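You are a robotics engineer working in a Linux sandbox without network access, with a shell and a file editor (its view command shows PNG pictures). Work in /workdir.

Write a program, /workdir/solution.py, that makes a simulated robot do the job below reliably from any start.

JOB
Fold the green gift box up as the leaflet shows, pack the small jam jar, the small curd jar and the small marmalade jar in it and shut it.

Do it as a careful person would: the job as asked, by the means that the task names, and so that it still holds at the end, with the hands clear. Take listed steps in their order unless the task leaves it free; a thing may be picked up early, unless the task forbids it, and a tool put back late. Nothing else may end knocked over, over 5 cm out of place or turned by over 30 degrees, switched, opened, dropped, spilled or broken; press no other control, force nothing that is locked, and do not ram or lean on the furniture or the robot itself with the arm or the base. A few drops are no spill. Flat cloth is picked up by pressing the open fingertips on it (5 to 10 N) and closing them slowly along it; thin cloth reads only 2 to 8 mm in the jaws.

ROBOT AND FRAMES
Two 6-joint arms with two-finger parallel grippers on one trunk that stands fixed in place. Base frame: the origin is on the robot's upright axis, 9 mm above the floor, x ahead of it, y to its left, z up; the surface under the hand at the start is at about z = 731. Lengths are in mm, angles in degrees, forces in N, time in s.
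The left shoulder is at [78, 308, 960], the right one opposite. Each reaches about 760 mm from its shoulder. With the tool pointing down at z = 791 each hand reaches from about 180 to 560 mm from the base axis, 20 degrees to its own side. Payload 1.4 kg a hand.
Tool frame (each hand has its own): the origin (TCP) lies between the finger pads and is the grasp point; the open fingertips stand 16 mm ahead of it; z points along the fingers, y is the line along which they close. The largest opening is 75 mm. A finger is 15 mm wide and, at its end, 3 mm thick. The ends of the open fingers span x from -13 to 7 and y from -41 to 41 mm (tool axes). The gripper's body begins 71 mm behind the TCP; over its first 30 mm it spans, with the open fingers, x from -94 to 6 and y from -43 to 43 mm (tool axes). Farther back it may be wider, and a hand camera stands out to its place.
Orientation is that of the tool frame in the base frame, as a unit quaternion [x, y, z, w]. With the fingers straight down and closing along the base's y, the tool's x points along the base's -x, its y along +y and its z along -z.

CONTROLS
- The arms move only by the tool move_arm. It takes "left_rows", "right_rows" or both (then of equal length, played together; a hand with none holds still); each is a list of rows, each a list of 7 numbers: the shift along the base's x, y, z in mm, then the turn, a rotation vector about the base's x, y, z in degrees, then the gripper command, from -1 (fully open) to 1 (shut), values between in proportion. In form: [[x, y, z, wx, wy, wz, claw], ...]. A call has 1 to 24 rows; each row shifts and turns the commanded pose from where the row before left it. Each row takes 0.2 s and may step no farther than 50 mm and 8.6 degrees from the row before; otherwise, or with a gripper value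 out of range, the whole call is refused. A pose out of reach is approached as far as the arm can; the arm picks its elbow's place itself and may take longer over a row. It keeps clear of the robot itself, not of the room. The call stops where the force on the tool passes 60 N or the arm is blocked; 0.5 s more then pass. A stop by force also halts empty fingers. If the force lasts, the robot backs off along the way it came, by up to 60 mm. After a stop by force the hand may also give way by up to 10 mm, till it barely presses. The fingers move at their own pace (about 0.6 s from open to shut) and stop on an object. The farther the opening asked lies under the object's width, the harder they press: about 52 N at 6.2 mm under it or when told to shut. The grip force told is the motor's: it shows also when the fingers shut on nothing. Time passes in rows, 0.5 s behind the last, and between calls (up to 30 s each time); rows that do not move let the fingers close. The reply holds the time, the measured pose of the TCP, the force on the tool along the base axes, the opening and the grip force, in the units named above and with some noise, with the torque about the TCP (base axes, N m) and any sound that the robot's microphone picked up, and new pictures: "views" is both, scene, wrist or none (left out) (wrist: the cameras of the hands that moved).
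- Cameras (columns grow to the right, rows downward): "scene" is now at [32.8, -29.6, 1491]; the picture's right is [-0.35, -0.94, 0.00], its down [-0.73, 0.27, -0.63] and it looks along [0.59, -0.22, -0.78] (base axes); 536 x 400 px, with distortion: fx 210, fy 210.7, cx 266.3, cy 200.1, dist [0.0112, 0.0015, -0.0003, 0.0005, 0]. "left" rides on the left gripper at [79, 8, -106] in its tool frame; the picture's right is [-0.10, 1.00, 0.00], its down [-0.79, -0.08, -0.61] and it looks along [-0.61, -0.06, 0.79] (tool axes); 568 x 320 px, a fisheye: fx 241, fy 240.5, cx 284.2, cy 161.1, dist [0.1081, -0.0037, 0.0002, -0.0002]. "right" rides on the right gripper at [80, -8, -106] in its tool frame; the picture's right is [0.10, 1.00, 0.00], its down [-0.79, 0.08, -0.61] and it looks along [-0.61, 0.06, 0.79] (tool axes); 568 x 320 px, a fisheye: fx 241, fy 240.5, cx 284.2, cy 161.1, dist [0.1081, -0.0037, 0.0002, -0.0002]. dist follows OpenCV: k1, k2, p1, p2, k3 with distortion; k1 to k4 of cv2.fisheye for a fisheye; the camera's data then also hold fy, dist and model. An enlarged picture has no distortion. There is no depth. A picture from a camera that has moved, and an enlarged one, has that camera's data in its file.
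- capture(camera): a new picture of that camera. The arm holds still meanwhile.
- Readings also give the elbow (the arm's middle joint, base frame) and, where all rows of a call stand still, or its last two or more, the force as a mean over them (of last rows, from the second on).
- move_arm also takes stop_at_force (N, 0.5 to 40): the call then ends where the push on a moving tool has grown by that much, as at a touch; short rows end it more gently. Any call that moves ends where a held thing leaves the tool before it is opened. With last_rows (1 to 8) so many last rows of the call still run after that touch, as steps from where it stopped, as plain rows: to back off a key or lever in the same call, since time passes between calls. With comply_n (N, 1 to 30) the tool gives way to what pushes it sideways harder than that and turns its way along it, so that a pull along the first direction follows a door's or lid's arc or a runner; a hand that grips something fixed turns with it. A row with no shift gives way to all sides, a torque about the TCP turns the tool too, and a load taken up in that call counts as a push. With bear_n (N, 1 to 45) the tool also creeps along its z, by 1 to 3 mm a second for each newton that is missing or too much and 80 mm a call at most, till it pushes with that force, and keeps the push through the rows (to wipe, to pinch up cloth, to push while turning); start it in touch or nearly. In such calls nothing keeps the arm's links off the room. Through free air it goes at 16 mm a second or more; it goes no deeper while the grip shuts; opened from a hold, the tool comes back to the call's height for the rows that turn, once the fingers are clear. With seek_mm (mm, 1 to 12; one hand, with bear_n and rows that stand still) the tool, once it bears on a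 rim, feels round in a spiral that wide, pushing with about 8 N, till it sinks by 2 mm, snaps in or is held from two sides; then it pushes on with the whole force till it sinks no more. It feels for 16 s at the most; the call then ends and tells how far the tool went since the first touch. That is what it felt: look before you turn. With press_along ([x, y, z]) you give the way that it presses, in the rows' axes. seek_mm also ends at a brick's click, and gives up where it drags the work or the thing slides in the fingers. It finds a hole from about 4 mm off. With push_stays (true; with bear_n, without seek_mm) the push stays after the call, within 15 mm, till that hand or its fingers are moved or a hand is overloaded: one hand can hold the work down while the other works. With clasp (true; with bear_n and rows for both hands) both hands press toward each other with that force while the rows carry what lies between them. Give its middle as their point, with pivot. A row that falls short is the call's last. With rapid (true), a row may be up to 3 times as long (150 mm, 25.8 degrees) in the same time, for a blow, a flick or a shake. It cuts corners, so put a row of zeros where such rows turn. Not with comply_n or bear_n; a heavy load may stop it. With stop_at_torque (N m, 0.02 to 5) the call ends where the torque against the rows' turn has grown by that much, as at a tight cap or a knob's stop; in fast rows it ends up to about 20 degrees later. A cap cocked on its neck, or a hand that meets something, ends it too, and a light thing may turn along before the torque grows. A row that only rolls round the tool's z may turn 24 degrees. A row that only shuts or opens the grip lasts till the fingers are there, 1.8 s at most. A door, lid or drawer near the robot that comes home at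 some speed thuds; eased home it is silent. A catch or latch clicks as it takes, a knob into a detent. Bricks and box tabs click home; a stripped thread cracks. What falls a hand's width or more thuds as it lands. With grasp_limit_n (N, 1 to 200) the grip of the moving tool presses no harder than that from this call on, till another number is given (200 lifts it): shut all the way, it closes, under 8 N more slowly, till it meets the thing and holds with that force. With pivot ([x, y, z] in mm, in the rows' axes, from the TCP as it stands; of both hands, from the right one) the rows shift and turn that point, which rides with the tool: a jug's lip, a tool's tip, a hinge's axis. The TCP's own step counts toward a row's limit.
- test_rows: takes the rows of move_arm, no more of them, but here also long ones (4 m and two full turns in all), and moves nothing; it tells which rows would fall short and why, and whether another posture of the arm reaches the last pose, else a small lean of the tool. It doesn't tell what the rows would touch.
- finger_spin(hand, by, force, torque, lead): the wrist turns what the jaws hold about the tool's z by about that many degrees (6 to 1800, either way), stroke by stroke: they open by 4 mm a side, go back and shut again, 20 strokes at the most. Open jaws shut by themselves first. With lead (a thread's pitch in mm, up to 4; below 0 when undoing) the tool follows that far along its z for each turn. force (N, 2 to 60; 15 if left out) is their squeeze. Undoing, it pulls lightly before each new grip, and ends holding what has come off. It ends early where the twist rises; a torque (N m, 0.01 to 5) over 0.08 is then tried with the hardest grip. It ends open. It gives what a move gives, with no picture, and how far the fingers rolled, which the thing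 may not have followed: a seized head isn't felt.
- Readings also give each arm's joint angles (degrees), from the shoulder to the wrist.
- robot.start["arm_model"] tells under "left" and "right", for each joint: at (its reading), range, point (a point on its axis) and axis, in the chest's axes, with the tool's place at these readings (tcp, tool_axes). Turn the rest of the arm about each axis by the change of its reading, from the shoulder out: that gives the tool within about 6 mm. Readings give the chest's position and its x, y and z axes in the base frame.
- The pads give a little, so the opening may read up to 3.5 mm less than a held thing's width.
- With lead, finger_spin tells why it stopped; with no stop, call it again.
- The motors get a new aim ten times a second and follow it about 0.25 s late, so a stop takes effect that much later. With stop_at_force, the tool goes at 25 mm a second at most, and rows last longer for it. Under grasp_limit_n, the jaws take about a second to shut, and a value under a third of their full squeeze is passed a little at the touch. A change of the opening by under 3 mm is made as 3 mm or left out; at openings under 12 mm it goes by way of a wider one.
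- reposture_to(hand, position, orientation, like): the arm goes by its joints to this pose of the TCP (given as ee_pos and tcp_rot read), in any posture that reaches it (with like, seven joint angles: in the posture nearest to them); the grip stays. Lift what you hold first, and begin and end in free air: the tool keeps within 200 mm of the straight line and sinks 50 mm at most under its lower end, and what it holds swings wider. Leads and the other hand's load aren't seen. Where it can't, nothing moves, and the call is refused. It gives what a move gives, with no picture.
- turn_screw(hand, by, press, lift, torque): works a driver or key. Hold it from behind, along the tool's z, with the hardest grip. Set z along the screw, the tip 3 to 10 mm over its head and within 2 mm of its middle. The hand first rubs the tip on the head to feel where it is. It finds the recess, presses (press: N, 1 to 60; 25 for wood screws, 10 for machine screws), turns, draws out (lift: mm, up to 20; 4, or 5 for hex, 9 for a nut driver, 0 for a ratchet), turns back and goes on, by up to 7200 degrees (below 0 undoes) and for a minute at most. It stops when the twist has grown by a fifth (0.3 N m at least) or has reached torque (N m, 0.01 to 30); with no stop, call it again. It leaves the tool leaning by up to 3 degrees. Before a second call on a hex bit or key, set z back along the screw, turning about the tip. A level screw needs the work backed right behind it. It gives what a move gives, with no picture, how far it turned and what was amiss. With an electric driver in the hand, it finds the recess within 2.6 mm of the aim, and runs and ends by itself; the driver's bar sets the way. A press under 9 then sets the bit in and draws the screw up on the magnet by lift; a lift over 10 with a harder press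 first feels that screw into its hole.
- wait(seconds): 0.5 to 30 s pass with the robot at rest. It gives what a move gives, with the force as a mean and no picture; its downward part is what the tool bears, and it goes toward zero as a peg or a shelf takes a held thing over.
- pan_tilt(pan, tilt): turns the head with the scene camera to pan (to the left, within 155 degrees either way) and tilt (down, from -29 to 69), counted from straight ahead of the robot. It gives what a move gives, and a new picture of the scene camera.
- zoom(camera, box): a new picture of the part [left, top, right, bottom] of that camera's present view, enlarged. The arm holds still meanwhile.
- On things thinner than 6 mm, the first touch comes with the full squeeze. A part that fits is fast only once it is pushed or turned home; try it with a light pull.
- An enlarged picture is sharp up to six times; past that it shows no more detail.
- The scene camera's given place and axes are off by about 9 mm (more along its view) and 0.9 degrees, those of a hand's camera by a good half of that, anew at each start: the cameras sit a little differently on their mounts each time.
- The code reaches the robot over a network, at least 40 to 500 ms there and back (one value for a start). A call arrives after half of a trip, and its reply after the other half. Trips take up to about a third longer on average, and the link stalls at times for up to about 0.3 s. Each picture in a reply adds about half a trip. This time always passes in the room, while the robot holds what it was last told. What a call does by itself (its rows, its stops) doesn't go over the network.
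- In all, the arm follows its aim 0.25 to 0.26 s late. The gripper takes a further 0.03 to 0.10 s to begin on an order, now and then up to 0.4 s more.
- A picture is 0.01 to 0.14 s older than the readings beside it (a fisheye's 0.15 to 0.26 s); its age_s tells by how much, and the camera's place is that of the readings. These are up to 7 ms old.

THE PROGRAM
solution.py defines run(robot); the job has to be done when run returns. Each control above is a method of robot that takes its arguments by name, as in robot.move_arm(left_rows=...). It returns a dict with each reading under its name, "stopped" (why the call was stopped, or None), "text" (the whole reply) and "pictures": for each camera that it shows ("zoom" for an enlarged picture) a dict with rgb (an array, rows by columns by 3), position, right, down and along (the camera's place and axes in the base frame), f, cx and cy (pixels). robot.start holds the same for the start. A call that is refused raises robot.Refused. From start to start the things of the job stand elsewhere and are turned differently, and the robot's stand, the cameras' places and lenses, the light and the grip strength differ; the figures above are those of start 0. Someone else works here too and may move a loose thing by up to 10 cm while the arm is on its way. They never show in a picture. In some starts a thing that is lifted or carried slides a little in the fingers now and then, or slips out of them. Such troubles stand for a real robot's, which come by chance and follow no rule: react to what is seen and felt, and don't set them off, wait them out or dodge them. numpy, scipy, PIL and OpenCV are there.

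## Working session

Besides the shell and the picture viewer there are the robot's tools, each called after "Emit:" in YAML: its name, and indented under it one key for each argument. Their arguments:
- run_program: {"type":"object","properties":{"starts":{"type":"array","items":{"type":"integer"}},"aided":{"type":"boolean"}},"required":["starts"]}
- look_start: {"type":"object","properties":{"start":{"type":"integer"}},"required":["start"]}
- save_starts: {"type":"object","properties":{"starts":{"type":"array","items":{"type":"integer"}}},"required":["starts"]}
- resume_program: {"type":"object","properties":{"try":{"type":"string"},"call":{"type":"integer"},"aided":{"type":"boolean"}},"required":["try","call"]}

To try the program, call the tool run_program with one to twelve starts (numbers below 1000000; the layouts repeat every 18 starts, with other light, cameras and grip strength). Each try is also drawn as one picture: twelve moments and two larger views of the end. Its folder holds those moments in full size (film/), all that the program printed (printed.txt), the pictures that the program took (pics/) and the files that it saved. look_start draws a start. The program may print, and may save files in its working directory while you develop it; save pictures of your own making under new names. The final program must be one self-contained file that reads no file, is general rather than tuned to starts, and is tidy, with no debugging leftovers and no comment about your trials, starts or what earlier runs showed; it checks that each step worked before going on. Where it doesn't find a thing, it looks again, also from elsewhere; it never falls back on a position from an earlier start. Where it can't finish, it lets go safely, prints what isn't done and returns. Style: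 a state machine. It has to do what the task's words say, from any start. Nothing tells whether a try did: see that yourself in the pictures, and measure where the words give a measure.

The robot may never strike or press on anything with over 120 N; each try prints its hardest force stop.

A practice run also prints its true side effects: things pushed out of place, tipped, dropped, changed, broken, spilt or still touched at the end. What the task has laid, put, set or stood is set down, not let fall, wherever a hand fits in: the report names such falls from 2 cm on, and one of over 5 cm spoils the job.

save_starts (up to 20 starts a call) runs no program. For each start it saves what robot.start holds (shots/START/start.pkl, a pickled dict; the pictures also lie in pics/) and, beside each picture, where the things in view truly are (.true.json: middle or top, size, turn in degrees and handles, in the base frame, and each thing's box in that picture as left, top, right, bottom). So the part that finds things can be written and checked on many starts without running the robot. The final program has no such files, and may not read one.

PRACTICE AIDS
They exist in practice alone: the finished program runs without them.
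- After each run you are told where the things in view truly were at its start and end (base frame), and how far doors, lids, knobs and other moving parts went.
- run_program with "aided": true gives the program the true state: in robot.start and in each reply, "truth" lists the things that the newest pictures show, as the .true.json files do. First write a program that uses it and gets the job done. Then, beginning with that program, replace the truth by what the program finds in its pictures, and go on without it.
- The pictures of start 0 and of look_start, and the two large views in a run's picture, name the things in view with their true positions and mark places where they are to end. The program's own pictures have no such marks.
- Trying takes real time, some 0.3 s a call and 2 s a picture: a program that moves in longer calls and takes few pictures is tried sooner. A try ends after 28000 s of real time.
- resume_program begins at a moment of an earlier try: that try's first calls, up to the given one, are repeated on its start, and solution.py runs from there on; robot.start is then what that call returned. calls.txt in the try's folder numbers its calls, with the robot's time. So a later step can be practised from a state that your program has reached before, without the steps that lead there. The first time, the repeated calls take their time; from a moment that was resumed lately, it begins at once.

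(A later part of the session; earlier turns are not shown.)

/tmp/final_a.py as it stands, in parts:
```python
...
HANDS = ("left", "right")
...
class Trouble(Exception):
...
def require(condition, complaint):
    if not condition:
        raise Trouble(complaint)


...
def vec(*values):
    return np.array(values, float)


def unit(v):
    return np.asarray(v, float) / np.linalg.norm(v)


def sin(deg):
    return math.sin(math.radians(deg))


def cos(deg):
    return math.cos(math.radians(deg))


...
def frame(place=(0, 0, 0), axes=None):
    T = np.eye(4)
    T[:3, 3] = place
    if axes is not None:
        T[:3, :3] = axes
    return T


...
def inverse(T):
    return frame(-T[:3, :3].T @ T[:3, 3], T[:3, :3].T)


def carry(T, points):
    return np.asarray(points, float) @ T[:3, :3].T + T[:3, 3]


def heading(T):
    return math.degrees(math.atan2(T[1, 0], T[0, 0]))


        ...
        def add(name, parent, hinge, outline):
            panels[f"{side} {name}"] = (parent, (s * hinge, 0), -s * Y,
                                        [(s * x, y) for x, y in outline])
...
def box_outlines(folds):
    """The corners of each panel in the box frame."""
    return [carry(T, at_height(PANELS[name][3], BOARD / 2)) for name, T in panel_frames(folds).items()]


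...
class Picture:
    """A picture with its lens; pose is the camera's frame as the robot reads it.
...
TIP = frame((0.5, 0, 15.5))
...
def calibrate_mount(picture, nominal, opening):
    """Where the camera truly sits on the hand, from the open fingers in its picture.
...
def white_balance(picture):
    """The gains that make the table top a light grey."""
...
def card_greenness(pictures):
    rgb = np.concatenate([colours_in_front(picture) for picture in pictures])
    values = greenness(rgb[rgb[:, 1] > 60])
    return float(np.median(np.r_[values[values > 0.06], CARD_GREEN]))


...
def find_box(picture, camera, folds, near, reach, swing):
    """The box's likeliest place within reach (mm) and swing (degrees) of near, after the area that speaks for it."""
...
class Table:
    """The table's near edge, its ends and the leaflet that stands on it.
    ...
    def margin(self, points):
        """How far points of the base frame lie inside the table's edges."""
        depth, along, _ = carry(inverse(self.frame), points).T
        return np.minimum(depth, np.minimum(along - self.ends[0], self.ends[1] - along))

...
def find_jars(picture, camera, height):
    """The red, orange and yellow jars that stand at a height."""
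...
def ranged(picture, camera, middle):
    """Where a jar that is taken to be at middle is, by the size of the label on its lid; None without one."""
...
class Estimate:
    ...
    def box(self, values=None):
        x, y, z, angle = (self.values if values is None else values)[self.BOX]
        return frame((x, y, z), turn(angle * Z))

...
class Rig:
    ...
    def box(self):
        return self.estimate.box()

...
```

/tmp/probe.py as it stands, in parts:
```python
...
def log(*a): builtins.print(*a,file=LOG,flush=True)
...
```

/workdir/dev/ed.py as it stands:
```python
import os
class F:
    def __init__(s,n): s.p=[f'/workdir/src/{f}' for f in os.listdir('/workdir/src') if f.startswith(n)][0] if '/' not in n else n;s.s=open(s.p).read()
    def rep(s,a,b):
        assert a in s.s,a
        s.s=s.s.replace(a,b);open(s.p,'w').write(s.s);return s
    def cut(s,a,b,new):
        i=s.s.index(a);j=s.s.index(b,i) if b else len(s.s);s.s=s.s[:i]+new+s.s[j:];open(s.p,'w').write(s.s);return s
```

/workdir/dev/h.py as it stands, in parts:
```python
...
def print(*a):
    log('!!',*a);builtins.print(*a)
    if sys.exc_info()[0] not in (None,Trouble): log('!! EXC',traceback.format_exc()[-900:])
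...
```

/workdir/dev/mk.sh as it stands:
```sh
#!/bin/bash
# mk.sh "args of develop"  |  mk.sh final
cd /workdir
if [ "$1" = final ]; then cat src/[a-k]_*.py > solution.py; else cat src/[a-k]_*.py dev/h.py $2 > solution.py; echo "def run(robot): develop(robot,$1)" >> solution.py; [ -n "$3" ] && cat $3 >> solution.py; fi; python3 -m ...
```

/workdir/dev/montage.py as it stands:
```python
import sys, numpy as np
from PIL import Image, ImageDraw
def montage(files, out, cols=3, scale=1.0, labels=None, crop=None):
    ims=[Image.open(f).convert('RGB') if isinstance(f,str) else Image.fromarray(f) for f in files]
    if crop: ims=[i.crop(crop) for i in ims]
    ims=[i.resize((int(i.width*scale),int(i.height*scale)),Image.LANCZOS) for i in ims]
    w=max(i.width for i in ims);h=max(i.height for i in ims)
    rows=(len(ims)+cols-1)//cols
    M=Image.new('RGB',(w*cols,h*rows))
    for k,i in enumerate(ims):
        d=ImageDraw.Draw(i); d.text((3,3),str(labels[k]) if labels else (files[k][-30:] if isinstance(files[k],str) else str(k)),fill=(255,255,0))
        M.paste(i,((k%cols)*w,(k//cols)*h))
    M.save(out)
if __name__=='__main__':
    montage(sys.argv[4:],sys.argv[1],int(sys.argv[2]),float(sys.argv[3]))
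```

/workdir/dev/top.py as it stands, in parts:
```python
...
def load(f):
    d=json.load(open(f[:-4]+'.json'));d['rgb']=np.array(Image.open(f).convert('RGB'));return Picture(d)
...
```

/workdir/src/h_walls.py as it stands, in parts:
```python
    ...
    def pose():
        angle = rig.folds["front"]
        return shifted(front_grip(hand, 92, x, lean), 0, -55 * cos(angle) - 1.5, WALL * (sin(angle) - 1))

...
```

View /workdir/view/m.png

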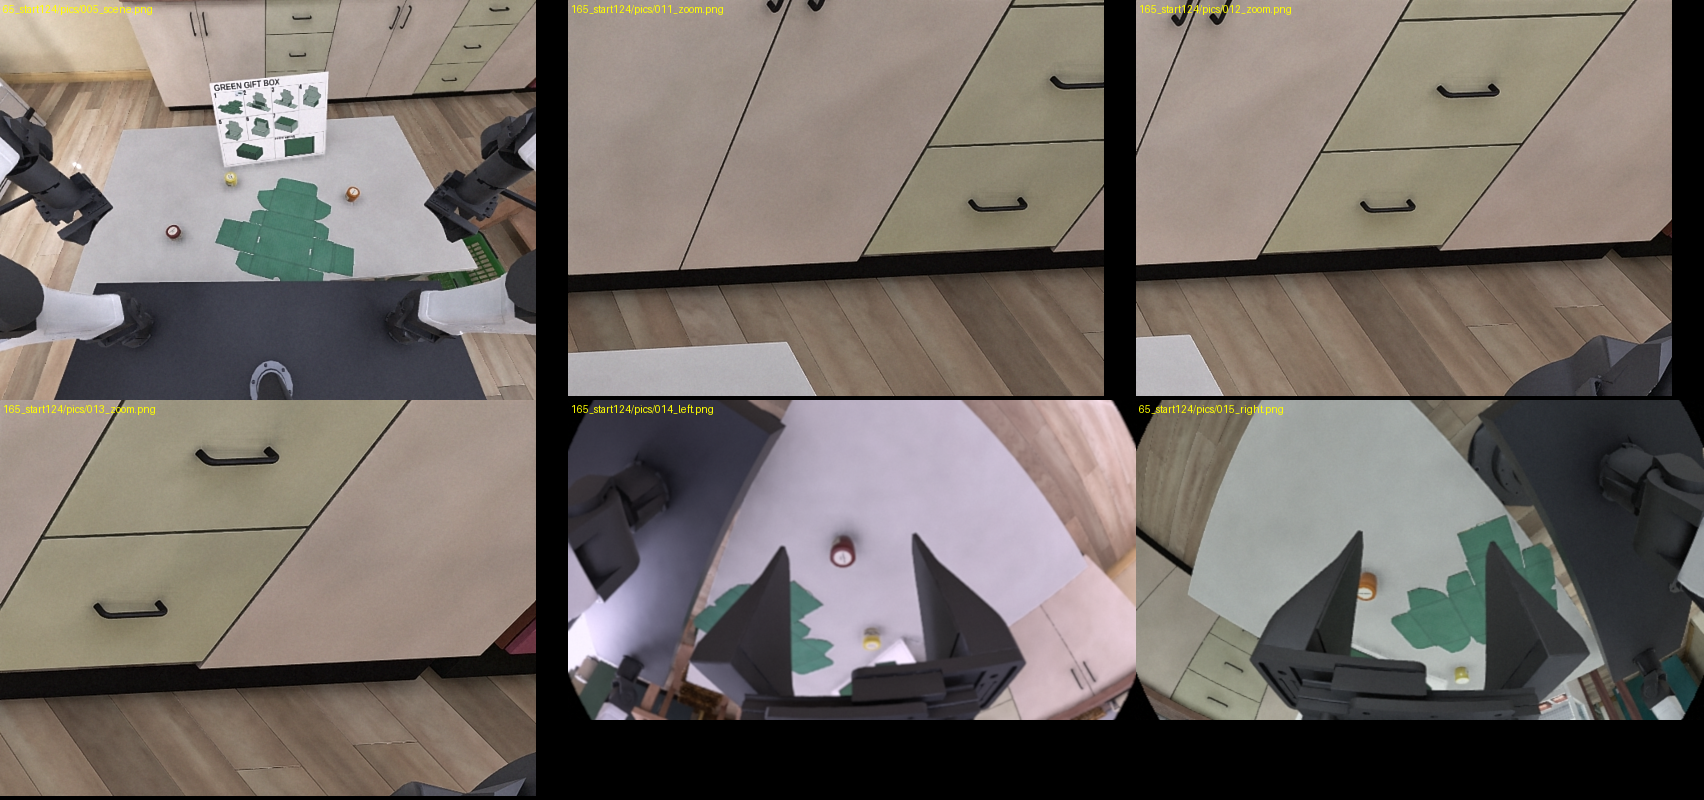

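```bash
cd /workdir && cat dev/off.py && cat > dev/tb.py <<'E'
exec(open('/workdir/dev/off.py').read())
import os;os.chdir('/tmp');exec(open('/workdir/dev/h.py').read());print=builtins.print
class R: start={}
def pic(f,gains=1.0,card=0.12):
    d=json.load(open(f));d['rgb']=cv2.imread(f[:-4]+'png')[...,::-1];return Picture(d,gains,card)
def cases(pats):
  for run in sorted(sum([glob.glob(f'/workdir/runs/{p}*') for p in pats],[])):
    try:
        fs={c:run+f'/pics/000_{c}.json' for c in ('scene','left','right')}
        g={c:white_balance(pic(f)) for c,f in fs.items()};card=card_greenness([pic(f,g[c]) for c,f in fs.items()])
        sc=sorted(glob.glob(run+'/pics/00*scene.json'))[3];p=pic(sc,g['scene'],card)
    except Exception as e: continue
    score,place=find_box(p,p.pose,{},frame((450,0,735)),500,180)
    yield run.split('/')[-1],p,place
if __name__=='__main__':
  seen=set()
  for name,p,place in cases(sys.argv[1:]):
    k=name.split('start')[1]
    if k in seen: continue
    seen.add(k)
    t=Table(p,p.pose,place)
    m=t.margin(carry(place,np.concatenate(box_outlines({})))).min()
    print(int(k)%18,name,round(np.linalg.norm(t.frame[:3,3])),round(heading(t.frame)),np.round(t.ends).astype(int),round(np.ptp(t.ends)),np.round(t.leaflet or 0).astype(int),'margin',round(m))
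E
python3 dev/tb.py 165 161 160 15 14 | sort -n > /tmp/tb_old.txt; cat /tmp/tb_old.txt
```

```text
import pickle,json,glob,sys
for f in sorted(glob.glob('/workdir/src/[a-k]_*.py')): exec(compile(open(f).read(),f,'exec'))
np.set_printoptions(precision=1,suppress=True,linewidth=200)
def truth(s):
    th={}
    for c in ('left','right','scene'):
        for t in json.load(open(f'/workdir/shots/{s}/pics/000_{c}.true.json'))['things']: th[t['name']]=t
    return th
def boxof(s):
    b=truth(s)['green gift box'];return frame((*b['centre'][:2],b['foot_top_z'][0]),turn(b['yaw']*Z))
0 160_start108 305 -6 [-735  555] 1290 [ 468 -329   87] margin 38
0 165_start126 310 -6 [-695  545] 1240 [ 445 -302  100] margin 27
1 140_start91 330 -8 [-715  555] 1270 [ 460 -395   23] margin 21
1 160_start109 320 -8 [-740  520] 1260 [ 469 -426   -7] margin 26
1 165_start127 330 -8 [-725  550] 1275 [ 463 -407   11] margin 23
2 160_start110 275 -14 [-675  580] 1255 [ 483 -146  263] margin 56
2 165_start128 270 -13 [-695  550] 1245 [ 480 -168  239] margin 56
3 140_start75 345 -7 [-595  645] 1240 [ 446 -154  250] margin -10
3 140_start93 350 -8 [-585  670] 1255 [ 454 -144  265] margin -6
3 160_start111 340 -6 [-565  665] 1230 [ 444 -134  268] margin -9
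3 165_start129 355 -7 [-620  630] 1250 [ 453 -175  233] margin -8
4 140_start76 265 -3 [-665  560] 1225 [ 462 -273  128] margin 64
4 143_start94 275 -2 [-715  530] 1245 [ 472 -306  100] margin 66
4 160_start112 300 -4 [-710  570] 1280 [ 497 -298  125] margin 74
4 165_start130 300 -3 [-720  560] 1280 [ 493 -308  106] margin 71
5 140_start59 220 1 [-515  725] 1240 [ 480 -144  251] margin -15
5 140_start77 220 2 [-535  685] 1220 [ 473 -172  227] margin -18
5 143_start95 225 1 [-525  720] 1245 [ 483 -159  251] margin -15
5 160_start113 230 2 [-495  750] 1245 [ 483 -128  282] margin -21
5 165_start131 225 1 [-530  725] 1255 [ 480 -154  261] margin -20
6 140_start78 250 -10 [-715  540] 1255 [ 482 -254  153] margin 78
6 143_start96 285 -11 [-695  545] 1240 [ 490 -243  166] margin 84
6 160_start114 260 -10 [-725  535] 1260 [ 489 -267  145] margin 80
6 165_start132 255 -10 [-705  545] 1250 [ 481 -248  148] margin 82
7 143_start97 340 15 [-665  585] 1250 [ 467 -309   98] margin -102
7 160_start115 355 14 [-625  620] 1245 [ 472 -268  138] margin -97
7 165_start133 345 14 [-630  590] 1220 [ 449 -279  119] margin -101
8 140_start80 255 -15 [-625  630] 1255 [ 444 -100  299] margin 12
8 143_start98 270 -14 [-610  675] 1285 [458 -77 333] margin 14
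8 160_start116 270 -14 [-600  635] 1235 [440 -90 307] margin 8
8 165_start134 255 -14 [-610  635] 1245 [438 -93 303] margin 3
9 143_start99 300 -11 [-620  660] 1280 [ 495 -232  183] margin 2
9 161_start117 300 -10 [-610  645] 1255 [ 481 -234  180] margin -7
10 143_start100 250 -4 [-580  680] 1260 [ 504 -236  174] margin -17
10 161_start118 240 -4 [-565  785] 1350 [ 494 -227  184] margin -28
11 143_start101 180 12 [-520  715] 1235 [446 -36 368] margin -30
11 161_start119 210 11 [-505  765] 1270 [464 -20 398] margin -24
12 143_start102 275 -1 [-530  735] 1265 [490 -66 348] margin -7
12 161_start120 300 -2 [-500  750] 1250 [493 -40 367] margin -4
13 146_start103 120 -33 [-605  825] 1430 [497  46 455] margin -33
13 161_start121 130 -33 [-495  845] 1340 [494  56 472] margin -37
14 146_start104 335 11 [-530  715] 1245 [480 -71 339] margin 25
14 161_start122 315 12 [-530  730] 1260 [485 -60 347] margin 33
15 160_start105 225 4 [-560  770] 1330 [ 440 -194  211] margin 15
15 165_start123 230 4 [-535  690] 1225 [ 428 -184  214] margin 11
16 140_start88 205 2 [-630  590] 1220 [ 452 -237  165] margin -35
16 160_start106 200 1 [-640  580] 1220 [ 456 -248  147] margin -33
16 165_start124 215 2 [-660  590] 1250 [ 467 -263  144] margin -36
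17 140_start89 195 -13 [-535  705] 1240 [459 -93 308] margin 10
17 160_start107 215 -13 [-555  690] 1245 [ 465 -106  294] margin 12
17 165_start125 205 -12 [-540  730] 1270 [472 -97 312] margin 13
```

```bash
cd /workdir && python3 - <<'E'
import sys
sys.path.insert(0,'dev')
from ed import F
F('d_t').rep('''            counts = np.histogram(cells @ vec(cos(angle), sin(angle), 0), marks, weights=votes)[0]
            rise = np.convolve(counts, [1] * 5 + [-1] * 5, "same")
''','''            across = vec(cos(angle), sin(angle), 0)
            counts = np.histogram(cells @ across, marks, weights=votes)[0]
            rise = np.convolve(counts, [1] * 5 + [-1] * 5, "same") * (marks[1:] < blank[:3, 3] @ across)
''')
F('k_').rep('''    job.plan = make_plan''','''    require(np.ptp(job.table.ends) > 700 and job.table.margin(rig.box[:3, 3]) > 0, "the table's edges aren't clear")
    job.plan = make_plan''')
E
python3 dev/tb.py 165 161 160 15 14 | sort -n > /tmp/tb_new.txt; diff /tmp/tb_old.txt /tmp/tb_new.txt; ls runs/165_start134/pics | grep png | tail -75 | tr '\n' ' '; tail -n 110 runs/165_start134/calls.txt | cut -c1-100 | head -20
```

```text
240_left.png 249_left.png 251_left.png 256_left.png 263_left.png 271_right.png 279_right.png 288_left.png 295_left.png 304_left.png 308_right.png 313_left.png 315_left.png 322_left.png 327_left.png 336_left.png 341_left.png 345_right.png 348_right.png 354_right.png 359_right.png 364_right.png 366_zoom.png 367_zoom.png 368_zoom.png 370_right.png 378_zoom.png 379_zoom.png 380_zoom.png 383_left.png 392_zoom.png 393_zoom.png 394_zoom.png 396_left.png 403_left.png 412_zoom.png 413_zoom.png 414_zoom.png 415_zoom.png 416_zoom.png 418_right.png 427_scene.png 428_zoom.png 430_zoom.png 431_zoom.png 432_zoom.png 433_zoom.png 434_zoom.png 436_left.png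 441_left.png 450_zoom.png 451_zoom.png 452_zoom.png 453_zoom.png 454_zoom.png 457_right.png 462_right.png 478_scene.png 479_zoom.png 481_zoom.png 482_zoom.png 483_zoom.png 484_zoom.png 485_zoom.png 487_right.png 493_right.png 510_scene.png 511_zoom.png 513_zoom.png 514_zoom.png 515_zoom.png 516_zoom.png 517_zoom.png 519_right.png 524_right.png 380 768.2 s move_arm
381 768.4 s zoom
382 768.9 s zoom
383 769.3 s zoom
384 769.7 s zoom
385 770.6 s zoom
386 774.0 s move_arm
387 774.6 s capture
388 775.7 s move_arm
389 777.1 s move_arm
390 780.6 s move_arm
391 784.9 s move_arm
392 785.6 s capture
393 788.5 s move_arm
394 789.4 s move_arm
395 790.4 s move_arm
396 791.3 s move_arm
397 793.5 s move_arm
398 795.6 s move_arm
399 799.0 s move_arm
```

View /workdir/runs/165_start134/film.png

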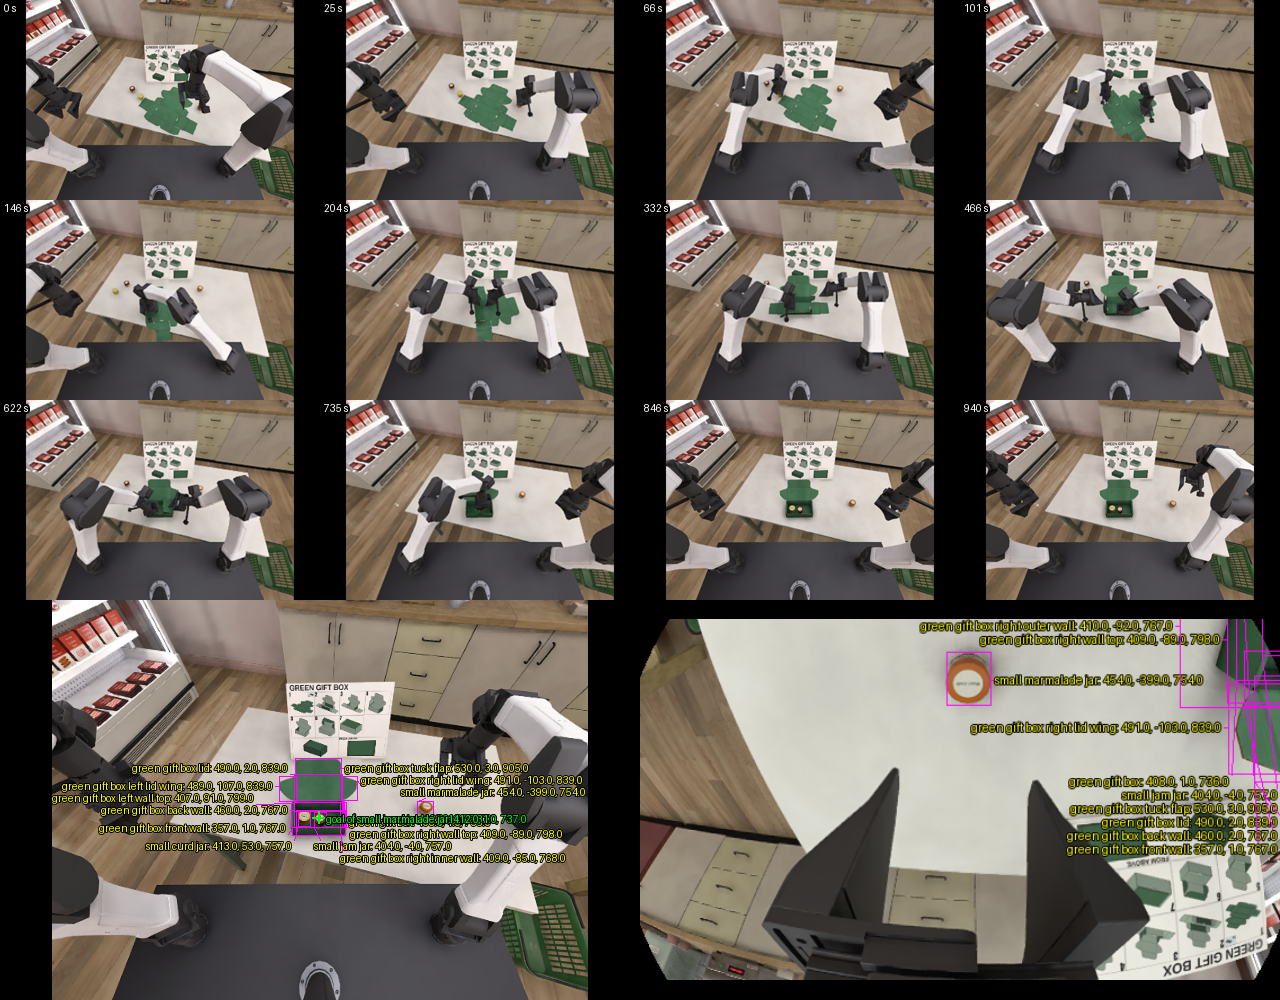

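```bash
cd /workdir && P=runs/165_start134/pics; python3 dev/montage.py view/m.png 3 1 $P/418_right.png $P/454_zoom.png $P/457_right.png $P/462_right.png $P/485_zoom.png $P/493_right.png $P/517_zoom.png $P/519_right.png $P/524_right.png
```

```text
(no output)
```

View /workdir/view/m.png

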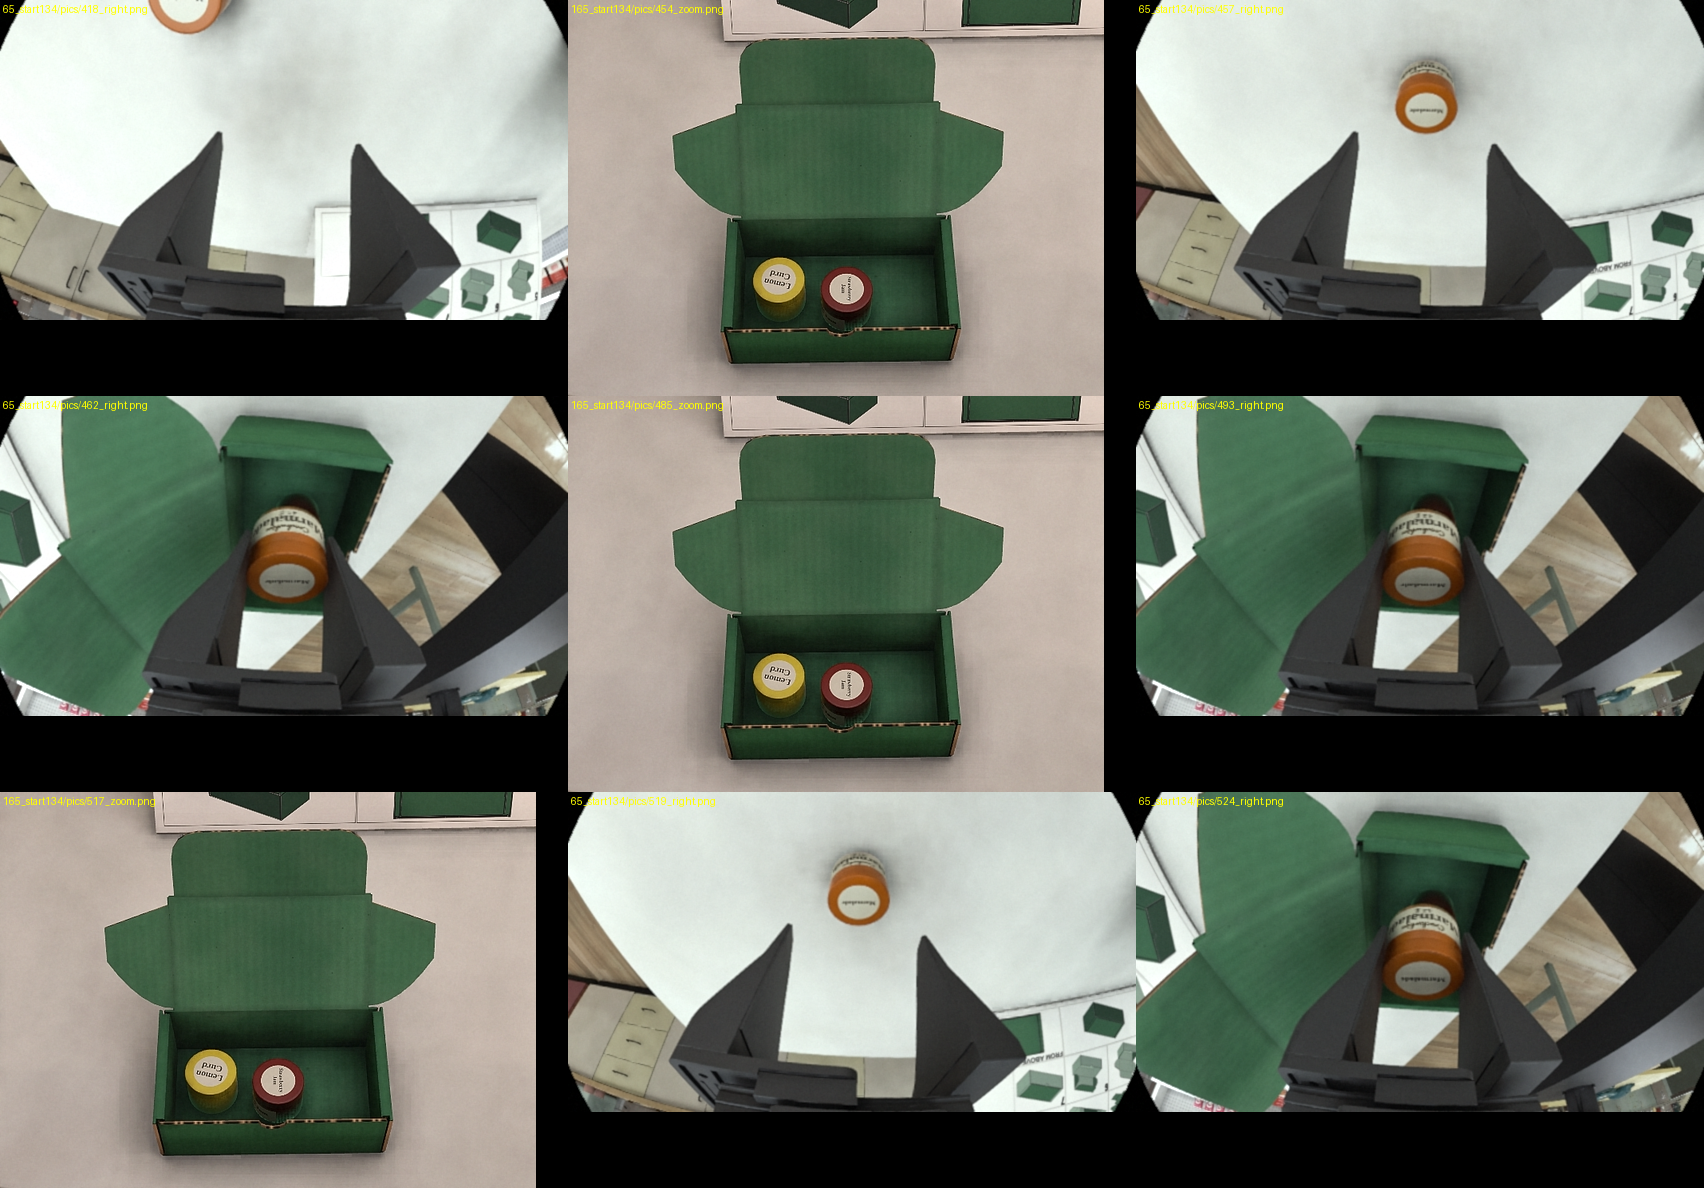

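```bash
cd /workdir && cat > dev/hj.py <<'E'
exec(open('/workdir/dev/off.py').read())
def pic(f,gains=1.0,card=0.12):
    d=json.load(open(f));d['rgb']=cv2.imread(f[:-4]+'png')[...,::-1];return Picture(d,gains,card)
NOM={'left':((79,8,-106),(-0.10,1,0),(-0.79,-0.08,-0.61),(-0.61,-0.06,0.79))}
S=pickle.load(open('/workdir/shots/0/start.pkl','rb'))
def reading(h): return frame(S[f'{h}_ee_pos'],Rotation.from_quat(S[f'{h}_tcp_rot']).as_matrix())@TIP
nom={h:inverse(reading(h))@Picture(S['pictures'][h]).pose for h in HANDS}
for run in sorted(sum([glob.glob(f'/workdir/runs/{p}*') for p in sys.argv[1:]],[])):
    for h in HANDS:
        f=run+f'/pics/000_{h}.json';g=white_balance(pic(f));mount,sh=calibrate_mount(pic(f,g),nom[h],75)
        for f in sorted(glob.glob(run+f'/pics/*_{h}.json')):
            n=int(f.split('/')[-1][:3])
            if n<300: continue
            p=pic(f,g);hand=p.pose@inverse(nom[h]);cam=hand@mount
            c=p.rgb[185:200,280:295].mean((0,1))
            guess=carry(hand,(-5,0,-8))-7*Z
            js=[j for j in find_jars(p,cam,guess[2]-20) if np.linalg.norm(j.middle-guess)<20 and j.upright]
            if not js: continue
            e=ranged(p,cam,js[0].middle)
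            if e is None or np.linalg.norm(e-guess)>25: continue
            toe=unit(np.cross(hand[:3,1],Z));
            print(run.split('/')[-1],h,n,'lean',round(math.degrees(math.acos(-hand[2,2]))),'toe/close/z',vec((e-guess)@toe,(e-guess)@hand[:3,1],(e-guess)[2]))
E
timeout 550 python3 dev/hj.py 165_start134 165_start13[0-3] 165_start12[35]
```

```text
165_start123 left 382 lean 1 toe/close/z [2.5 0.4 1.1]
165_start123 left 420 lean 11 toe/close/z [ 2.9 -0.   2.4]
165_start123 right 400 lean 10 toe/close/z [-0.1 -0.3  2.6]
165_start125 left 428 lean 12 toe/close/z [ 1.7 -0.4  3.7]
165_start125 right 472 lean 13 toe/close/z [0.2 0.  2.5]
165_start130 left 436 lean 9 toe/close/z [ 6.  -0.3  4.4]
165_start130 right 459 lean 13 toe/close/z [-1.8 -0.2  8.3]
165_start132 left 485 lean 14 toe/close/z [-1.3  0.1  7.3]
165_start132 right 527 lean 12 toe/close/z [-2.1  0.2  2.2]
165_start133 right 467 lean 12 toe/close/z [-1.1 -0.5  1.9]
165_start134 right 462 lean 14 toe/close/z [-1.3 -0.4  4.2]
165_start134 right 493 lean 14 toe/close/z [-0.9 -0.4  5.8]
165_start134 right 524 lean 14 toe/close/z [-0.9 -0.4  4.8]
```

```bash
cd /workdir && dev/mk.sh "until='WINGS'" && cat dev/sm.sh dev/lg.sh
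```

```text
#!/bin/bash
# sm.sh RUN [v]
for d in /workdir/runs/$1*; do echo "== $(basename $d)"; if [ -n "$2" ]; then grep -E '^(STATE|!!|END|  !)|LOST' $d/log.txt; else grep -E '^(!!|END|  !)|LOST' $d/log.txt | grep -v 'heard: click'; fi | sed -E 's/ +/ /g; s/Trying to //' | cut -c1-170; done
#!/bin/bash
# lg.sh RUN FROMSTATE [n]
d=$(ls -d /workdir/runs/$1* | head -1); sed -n "/STATE.* $2 /,\$p" $d/log.txt | grep -v ' m release' | sed -E 's/\[ +/[/g; s/ +/ /g' | cut -c1-200 | head -${3:-60}
```

Emit:
run_program:
  starts: [134,124]
  aided: true

```text
start 134: the program ran to its end; ended at 826 s after 407 calls; force stops 0; side effects: none; picture: runs/166_start134/film.png
truly, at the start (base frame, mm): green gift box middle [406.0, -49.0, 736.0], turned -120.0 degrees; small jam jar middle [627.0, 232.0, 754.0], turned -98.0 degrees; green gift box inside top [409.0, -51.0, 737.0], turned -120.0 degrees; small curd jar middle [550.0, 155.0, 754.0], turned 148.0 degrees; small marmalade jar middle [455.0, -306.0, 754.0], turned -94.0 degrees; green gift box right outer wall middle [344.0, -157.0, 736.0], turned to -0.0 degrees (shut 90.0, open 0.0); green gift box right wall top middle [327.0, -187.0, 736.0], turned to -0.0 degrees (shut 90.0, open 0.0); green gift box right front ear middle [279.0, -106.0, 736.0], turned to -0.0 degrees (shut 90.0, open 0.0); green gift box right inner wall middle [310.0, -217.0, 736.0], turned to -0.0 degrees (shut 90.0, open 0.0); green gift box right back ear middle [421.0, -187.0, 736.0], turned to 0.0 degrees (shut 90.0, open 0.0); green gift box front wall middle [334.0, -8.0, 736.0], turned to 0.0 degrees (shut 90.0, open 0.0); green gift box back wall middle [478.0, -90.0, 736.0], turned to -0.0 degrees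 (shut 90.0, open 0.0); green gift box right lid wing middle [497.0, -221.0, 736.0], turned to 0.0 degrees (shut 90.0, open 0.0); green gift box lid middle [549.0, -130.0, 736.0], turned to -0.0 degrees (shut 90.0, open 0.0); green gift box left front ear middle [391.0, 90.0, 736.0], turned to -0.0 degrees (shut 90.0, open 0.0); green gift box left outer wall middle [468.0, 60.0, 736.0], turned to -0.0 degrees (shut 90.0, open 0.0)
truly, at the end (base frame, mm): green gift box middle [411.0, 4.0, 736.0], turned -86.0 degrees; small jam jar middle [407.0, 0.0, 757.0], turned -177.0 degrees; green gift box inside top [415.0, 4.0, 737.0], turned -86.0 degrees; small curd jar middle [413.0, 55.0, 757.0], turned 80.0 degrees; small marmalade jar middle [419.0, -46.0, 757.0], turned 0.0 degrees; green gift box left wall top middle [405.0, 94.0, 799.0], turned to 93.0 degrees (shut 90.0, open 0.0); green gift box left lid wing middle [486.0, 114.0, 839.0], turned to -1.0 degrees (shut 90.0, open 0.0); green gift box left outer wall middle [405.0, 97.0, 767.0], turned to 89.6 degrees (shut 90.0, open 0.0); green gift box right wall top middle [418.0, -86.0, 799.0], turned to 93.6 degrees (shut 90.0, open 0.0); green gift box left inner wall middle [405.0, 90.0, 768.0], turned to 86.3 degrees (shut 90.0, open 0.0); green gift box right outer wall middle [418.0, -90.0, 767.0], turned to 89.6 degrees (shut 90.0, open 0.0); green gift box right lid wing middle [500.0, -95.0, 839.0], turned to 0.0 degrees (shut 90.0, open 0.0)
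truly, parts that move: green gift box right outer wall turns from 90 (shut) to 0 (open) degrees: -0 at the start, -0.1 to 90.4 on the way, 89.6 at the end; green gift box right wall top turns from 90 (shut) to 0 (open) degrees: -0 at the start, -0 to 98.2 on the way, 93.6 at the end; green gift box right front ear turns from 90 (shut) to 0 (open) degrees: -0 at the start, -52.1 to 172 on the way, 89.4 at the end; green gift box right inner wall turns from 90 (shut) to 0 (open) degrees: -0 at the start, -0 to 111.3 on the way, 85.7 at the end; green gift box right back ear turns from 90 (shut) to 0 (open) degrees: 0 at the start, -53.8 to 169.4 on the way, 89.4 at the end; green gift box front wall turns from 90 (shut) to 0 (open) degrees: 0 at the start, 0 to 154.3 on the way, 89.4 at the end; green gift box back wall turns from 90 (shut) to 0 (open) degrees: -0 at the start, -0 to 154.8 on the way, 89.3 at the end; green gift box right lid wing turns from 90 (shut) to 0 (open) degrees: 0 at the start, 0 to 0 on the way, 0 at the end

start 124: the program ran to its end; ended at 808 s after 432 calls; force stops 0; side effects: none; picture: runs/166_start124/film.png
truly, at the start (base frame, mm): green gift box middle [303.0, -53.0, 736.0], turned -105.0 degrees; small jam jar middle [340.0, 307.0, 754.0], turned -43.0 degrees; green gift box inside top [307.0, -54.0, 737.0], turned -105.0 degrees; small curd jar middle [557.0, 137.0, 754.0], turned -152.0 degrees; small marmalade jar middle [489.0, -309.0, 754.0], turned 141.0 degrees; green gift box left inner wall middle [351.0, 134.0, 736.0], turned to -0.0 degrees (shut 90.0, open 0.0); green gift box left wall top middle [343.0, 102.0, 736.0], turned to -0.0 degrees (shut 90.0, open 0.0); green gift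 box left front ear middle [252.0, 76.0, 736.0], turned to -0.0 degrees (shut 90.0, open 0.0); green gift box left outer wall middle [334.0, 68.0, 736.0], turned to -0.0 degrees (shut 90.0, open 0.0); green gift box right outer wall middle [271.0, -174.0, 736.0], turned to -0.0 degrees (shut 90.0, open 0.0); green gift box right front ear middle [195.0, -142.0, 736.0], turned to -0.0 degrees (shut 90.0, open 0.0); green gift box front wall middle [223.0, -32.0, 736.0], turned to 0.0 degrees (shut 90.0, open 0.0); green gift box right wall top middle [262.0, -208.0, 736.0], turned to -0.0 degrees (shut 90.0, open 0.0); green gift box left back ear middle [410.0, 35.0, 736.0], turned to 0.0 degrees (shut 90.0, open 0.0); green gift box right back ear middle [353.0, -183.0, 736.0], turned to 0.0 degrees (shut 90.0, open 0.0); green gift box right inner wall middle [254.0, -241.0, 736.0], turned to -0.0 degrees (shut 90.0, open 0.0)
truly, at the end (base frame, mm): green gift box middle [388.0, 4.0, 736.0], turned -87.0 degrees; small jam jar middle [391.0, 52.0, 757.0], turned -131.0 degrees; green gift box inside top [392.0, 5.0, 737.0], turned -87.0 degrees; small curd jar middle [382.0, 4.0, 757.0], turned 140.0 degrees; small marmalade jar middle [395.0, -47.0, 757.0], turned -123.0 degrees; green gift box left wall top middle [383.0, 95.0, 799.0], turned to 94.2 degrees (shut 90.0, open 0.0); green gift box left lid wing middle [465.0, 114.0, 838.0], turned to -1.3 degrees (shut 90.0, open 0.0); green gift box right wall top middle [393.0, -86.0, 799.0], turned to 93.2 degrees (shut 90.0, open 0.0); green gift box left outer wall middle [383.0, 98.0, 768.0], turned to 89.6 degrees (shut 90.0, open 0.0); green gift box left inner wall middle [383.0, 91.0, 768.0], turned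 to 85.2 degrees (shut 90.0, open 0.0); green gift box right lid wing middle [476.0, -96.0, 838.0], turned to 0.1 degrees (shut 90.0, open 0.0); green gift box right outer wall middle [393.0, -89.0, 768.0], turned to 89.6 degrees (shut 90.0, open 0.0); green gift box right inner wall middle [393.0, -82.0, 768.0], turned to 86.1 degrees (shut 90.0, open 0.0)
truly, parts that move: green gift box left inner wall turns from 90 (shut) to 0 (open) degrees: -0 at the start, -0 to 110.8 on the way, 85.2 at the end; green gift box left wall top turns from 90 (shut) to 0 (open) degrees: -0 at the start, -0 to 94.3 on the way, 94.2 at the end; green gift box left front ear turns from 90 (shut) to 0 (open) degrees: -0 at the start, -69 to 172 on the way, 89.4 at the end; green gift box left outer wall turns from 90 (shut) to 0 (open) degrees: -0 at the start, -0 to 90.4 on the way, 89.6 at the end; green gift box right outer wall turns from 90 (shut) to 0 (open) degrees: -0 at the start, -0.1 to 90.4 on the way, 89.6 at the end; green gift box right front ear turns from 90 (shut) to 0 (open) degrees: -0 at the start, -69 to 172 on the way, 89.4 at the end; green gift box front wall turns from 90 (shut) to 0 (open) degrees: 0 at the start, -0.1 to 159.6 on the way, 89.3 at the end; green gift box right wall top turns from 90 (shut) to 0 (open) degrees: -0 at the start, -0 to 99.2 on the way, 93.2 at the end
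```

```bash
cd /workdir; dev/lg.sh 166_start134 PACK 90 | grep -v 'jars_on_table'; python3 - <<'E'
import glob,re,numpy as np
rows=[]
for f in sorted(glob.glob('/workdir/runs/16[0-6]*/log.txt')+glob.glob('/workdir/runs/14[03]*/log.txt')):
    for l in open(f):
        if l.startswith('STATE') and 'WINGS' in l and ' box ' in l:
            x,y,a=map(float,re.search(r'box (\S+) (\S+) (\S+)',l).groups());a=np.radians(a)
            R=np.array([[np.cos(a),np.sin(a)],[-np.sin(a),np.cos(a)]])
            J=sorted([tuple((R@(np.array(eval(v))[:2]-(x,y))).round()) for n,v in re.findall(r'(jam|cur|mar)(\[[^]]*\])',l)])
            if len(J)==3 and np.abs(J).max()<90: rows.append(np.ravel(J))
            break
rows=np.array(rows);print(len(rows),rows.mean(0).round(1),rows.std(0).round(1),rows.min(0),rows.max(0),sep='\n')
E
```

```text
STATE 317 PACK box 411 4 -86 rt=94 ri=86 ro=90 rfe=89 rbe=89 lid=-35 lt=93 front=89 back=89 jam[659, 276, 754] cur[581, 358, 754] mar[601, -334, 754]
 322 m take_jar R[346 164 77] lag[1 -3 0] F[0 0 0] w75.1
 324 m take_jar R[346 160 52] lag[0 1 1] F[0 0 -1] w75.1
 325 m take_jar R[347 161 18] lag[-1 0 -1] F[0 1 -2] w75.1
 326 m take_jar R[346 160 15] lag[1 1 2] F[0 0 0] w42.9
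 327 m move_jar R[349 97 34] lag[0 6 8] F[0 0 3] w42.9
 328 m set_down R[349 98 15] lag[1 4 3] F[0 0 -3] w42.9
 329 m set_down R[351 103 79] lag[-1 0 -1] F[0 0 1] w52.9
 334 m take_jar L[-254 264 79] lag[-2 -1 -1] F[0 0 -1] w74.8
 336 m take_jar L[-255 262 52] lag[-2 1 1] F[0 1 -1] w74.8
 337 m take_jar L[-257 263 51] lag[0 0 1] F[0 0 -1] w74.8
 338 m take_jar L[-257 262 17] lag[0 2 0] F[0 1 -1] w74.8
 339 m take_jar L[-257 261 14] lag[0 3 4] F[0 0 0] w42.9
 340 m move_jar L[-250 140 35] lag[2 6 6] F[0 -1 2] w42.7
 341 m set_down L[-249 141 14] lag[0 5 3] F[0 1 -3] w42.9
 342 m set_down L[-247 147 77] lag[-1 -1 0] F[0 -1 2] w52.9
 347 m take_jar L[-247 146 78] lag[-2 -2 0] F[0 0 0] w75.1
 349 m take_jar L[-250 139 50] lag[0 2 4] F[0 0 0] w75.1
 350 m take_jar L[-249 139 50] lag[-1 2 3] F[0 0 1] w75.1
 351 m take_jar L[-249 141 52] lag[-1 0 1] F[0 0 1] w75.1
 352 m take_jar L[-250 139 18] lag[1 2 1] F[0 0 -1] w75.1
 353 m take_jar L[-250 139 16] lag[1 2 3] F[0 0 -1] w42.4
 354 m pack_jar L[-5 -5 103] lag[1 2 3] F[0 0 1] w42.4
 355 look pack_jar l #82 60/64 err[-10.3 -1.8] 0.0
 356 m pack_jar L[-6 -7 66] lag[2 4 4] F[0 0 0] w42.4
 357 m pack_jar L[-5 -3 66] lag[2 0 3] F[0 0 1] w42.4
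 358 m pack_jar L[-2 -3 70] lag[-1 0 -1] F[0 0 1] w42.4
 359 m set_down L[-6 -7 23] lag[2 4 -1] F[0 0 -4] w42.4
 360 m set_down L[-5 -2 111] lag[1 -1 0] F[0 0 1] w52.4
 361 m pack_jar L[-191 -17 140] lag[1 2 0] F[1 0 0] w52.4
 366 look arrange_jars s #83 438/450 err[-10.5 -1.9] 0.0
 368 m take_jar R[345 103 79] lag[0 -2 -1] F[0 0 -1] w74.5
 370 m take_jar R[344 100 53] lag[0 1 0] F[0 1 -1] w74.5
 371 m take_jar R[343 100 18] lag[1 1 0] F[0 1 -1] w74.5
 372 m take_jar R[344 99 16] lag[0 2 2] F[0 0 -1] w42.7
 373 m pack_jar R[56 8 103] lag[-2 2 3] F[0 0 1] w42.7
 374 look pack_jar r #84 148/160 err[-11. -1.7] 0.0
 375 m pack_jar R[56 7 66] lag[-2 3 4] F[0 0 0] w42.7
 376 m pack_jar R[55 8 66] lag[-1 2 3] F[0 0 1] w42.7
 377 m pack_jar R[52 10 69] lag[1 0 0] F[0 0 1] w42.7
 378 m set_down R[57 4 19] lag[-4 6 2] F[0 0 -3] w42.7
 379 m set_down R[54 8 110] lag[-1 2 1] F[0 0 2] w52.7
 380 m pack_jar R[190 -16 140] lag[0 1 0] F[0 0 0] w52.7
 385 look arrange_jars s #85 435/444 err[-11.1 -1.7] 0.0
 387 m take_jar L[-344 193 78] lag[2 -2 0] F[0 0 0] w74.5
 389 m take_jar L[-343 190 51] lag[-1 1 2] F[0 0 -1] w74.5
 390 m take_jar L[-343 192 52] lag[-1 -1 1] F[0 0 -1] w74.5
 391 m take_jar L[-343 190 17] lag[-1 1 1] F[0 0 -1] w74.5
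 392 m take_jar L[-343 189 14] lag[-1 2 4] F[0 0 0] w42.4
 393 m pack_jar L[-54 8 103] lag[1 2 3] F[0 0 1] w42.4
 394 look pack_jar l #86 152/201 err[-11.5 -1.4] 0.1
 395 m pack_jar L[-53 7 66] lag[1 3 3] F[0 0 0] w42.4
 396 m pack_jar L[-54 9 66] lag[1 1 3] F[1 0 1] w42.4
 397 m pack_jar L[-53 10 66] lag[0 0 3] F[0 0 2] w42.4
 398 m pack_jar L[-54 10 67] lag[1 0 2] F[0 0 3] w42.4
 399 m set_down L[-55 6 18] lag[2 4 3] F[1 0 -3] w42.4
 400 m set_down L[-52 11 110] lag[-1 -1 1] F[0 0 2] w53.5
 401 m pack_jar L[-188 -16 140] lag[-2 1 0] F[0 0 1] w53.5
 406 look arrange_jars s #87 441/450 err[-11.5 -1.5] 0.1
STATE 407 WINGS box 411 4 -86 lt=93 lfe=89 lo=90 rt=94 rfe=89 li=86 lbe=89 ro=90 jam[407, 0, 757] cur[413, 55, 757] mar[419, -46, 757]
END 407 State.WINGS box 411 4 -86 lt=93 lfe=89 lo=90 rt=94 rfe=89 li=86 lbe=89 ro=90 cpu 128
40
[-49.5   5.8   0.2  -5.4  49.6   6. ]
[2.2 1.6 2.2 1.2 1.8 1.6]
[-53.   2.  -7.  -8.  46.   3.]
[-44.  10.   4.  -3.  54.   9.]
```

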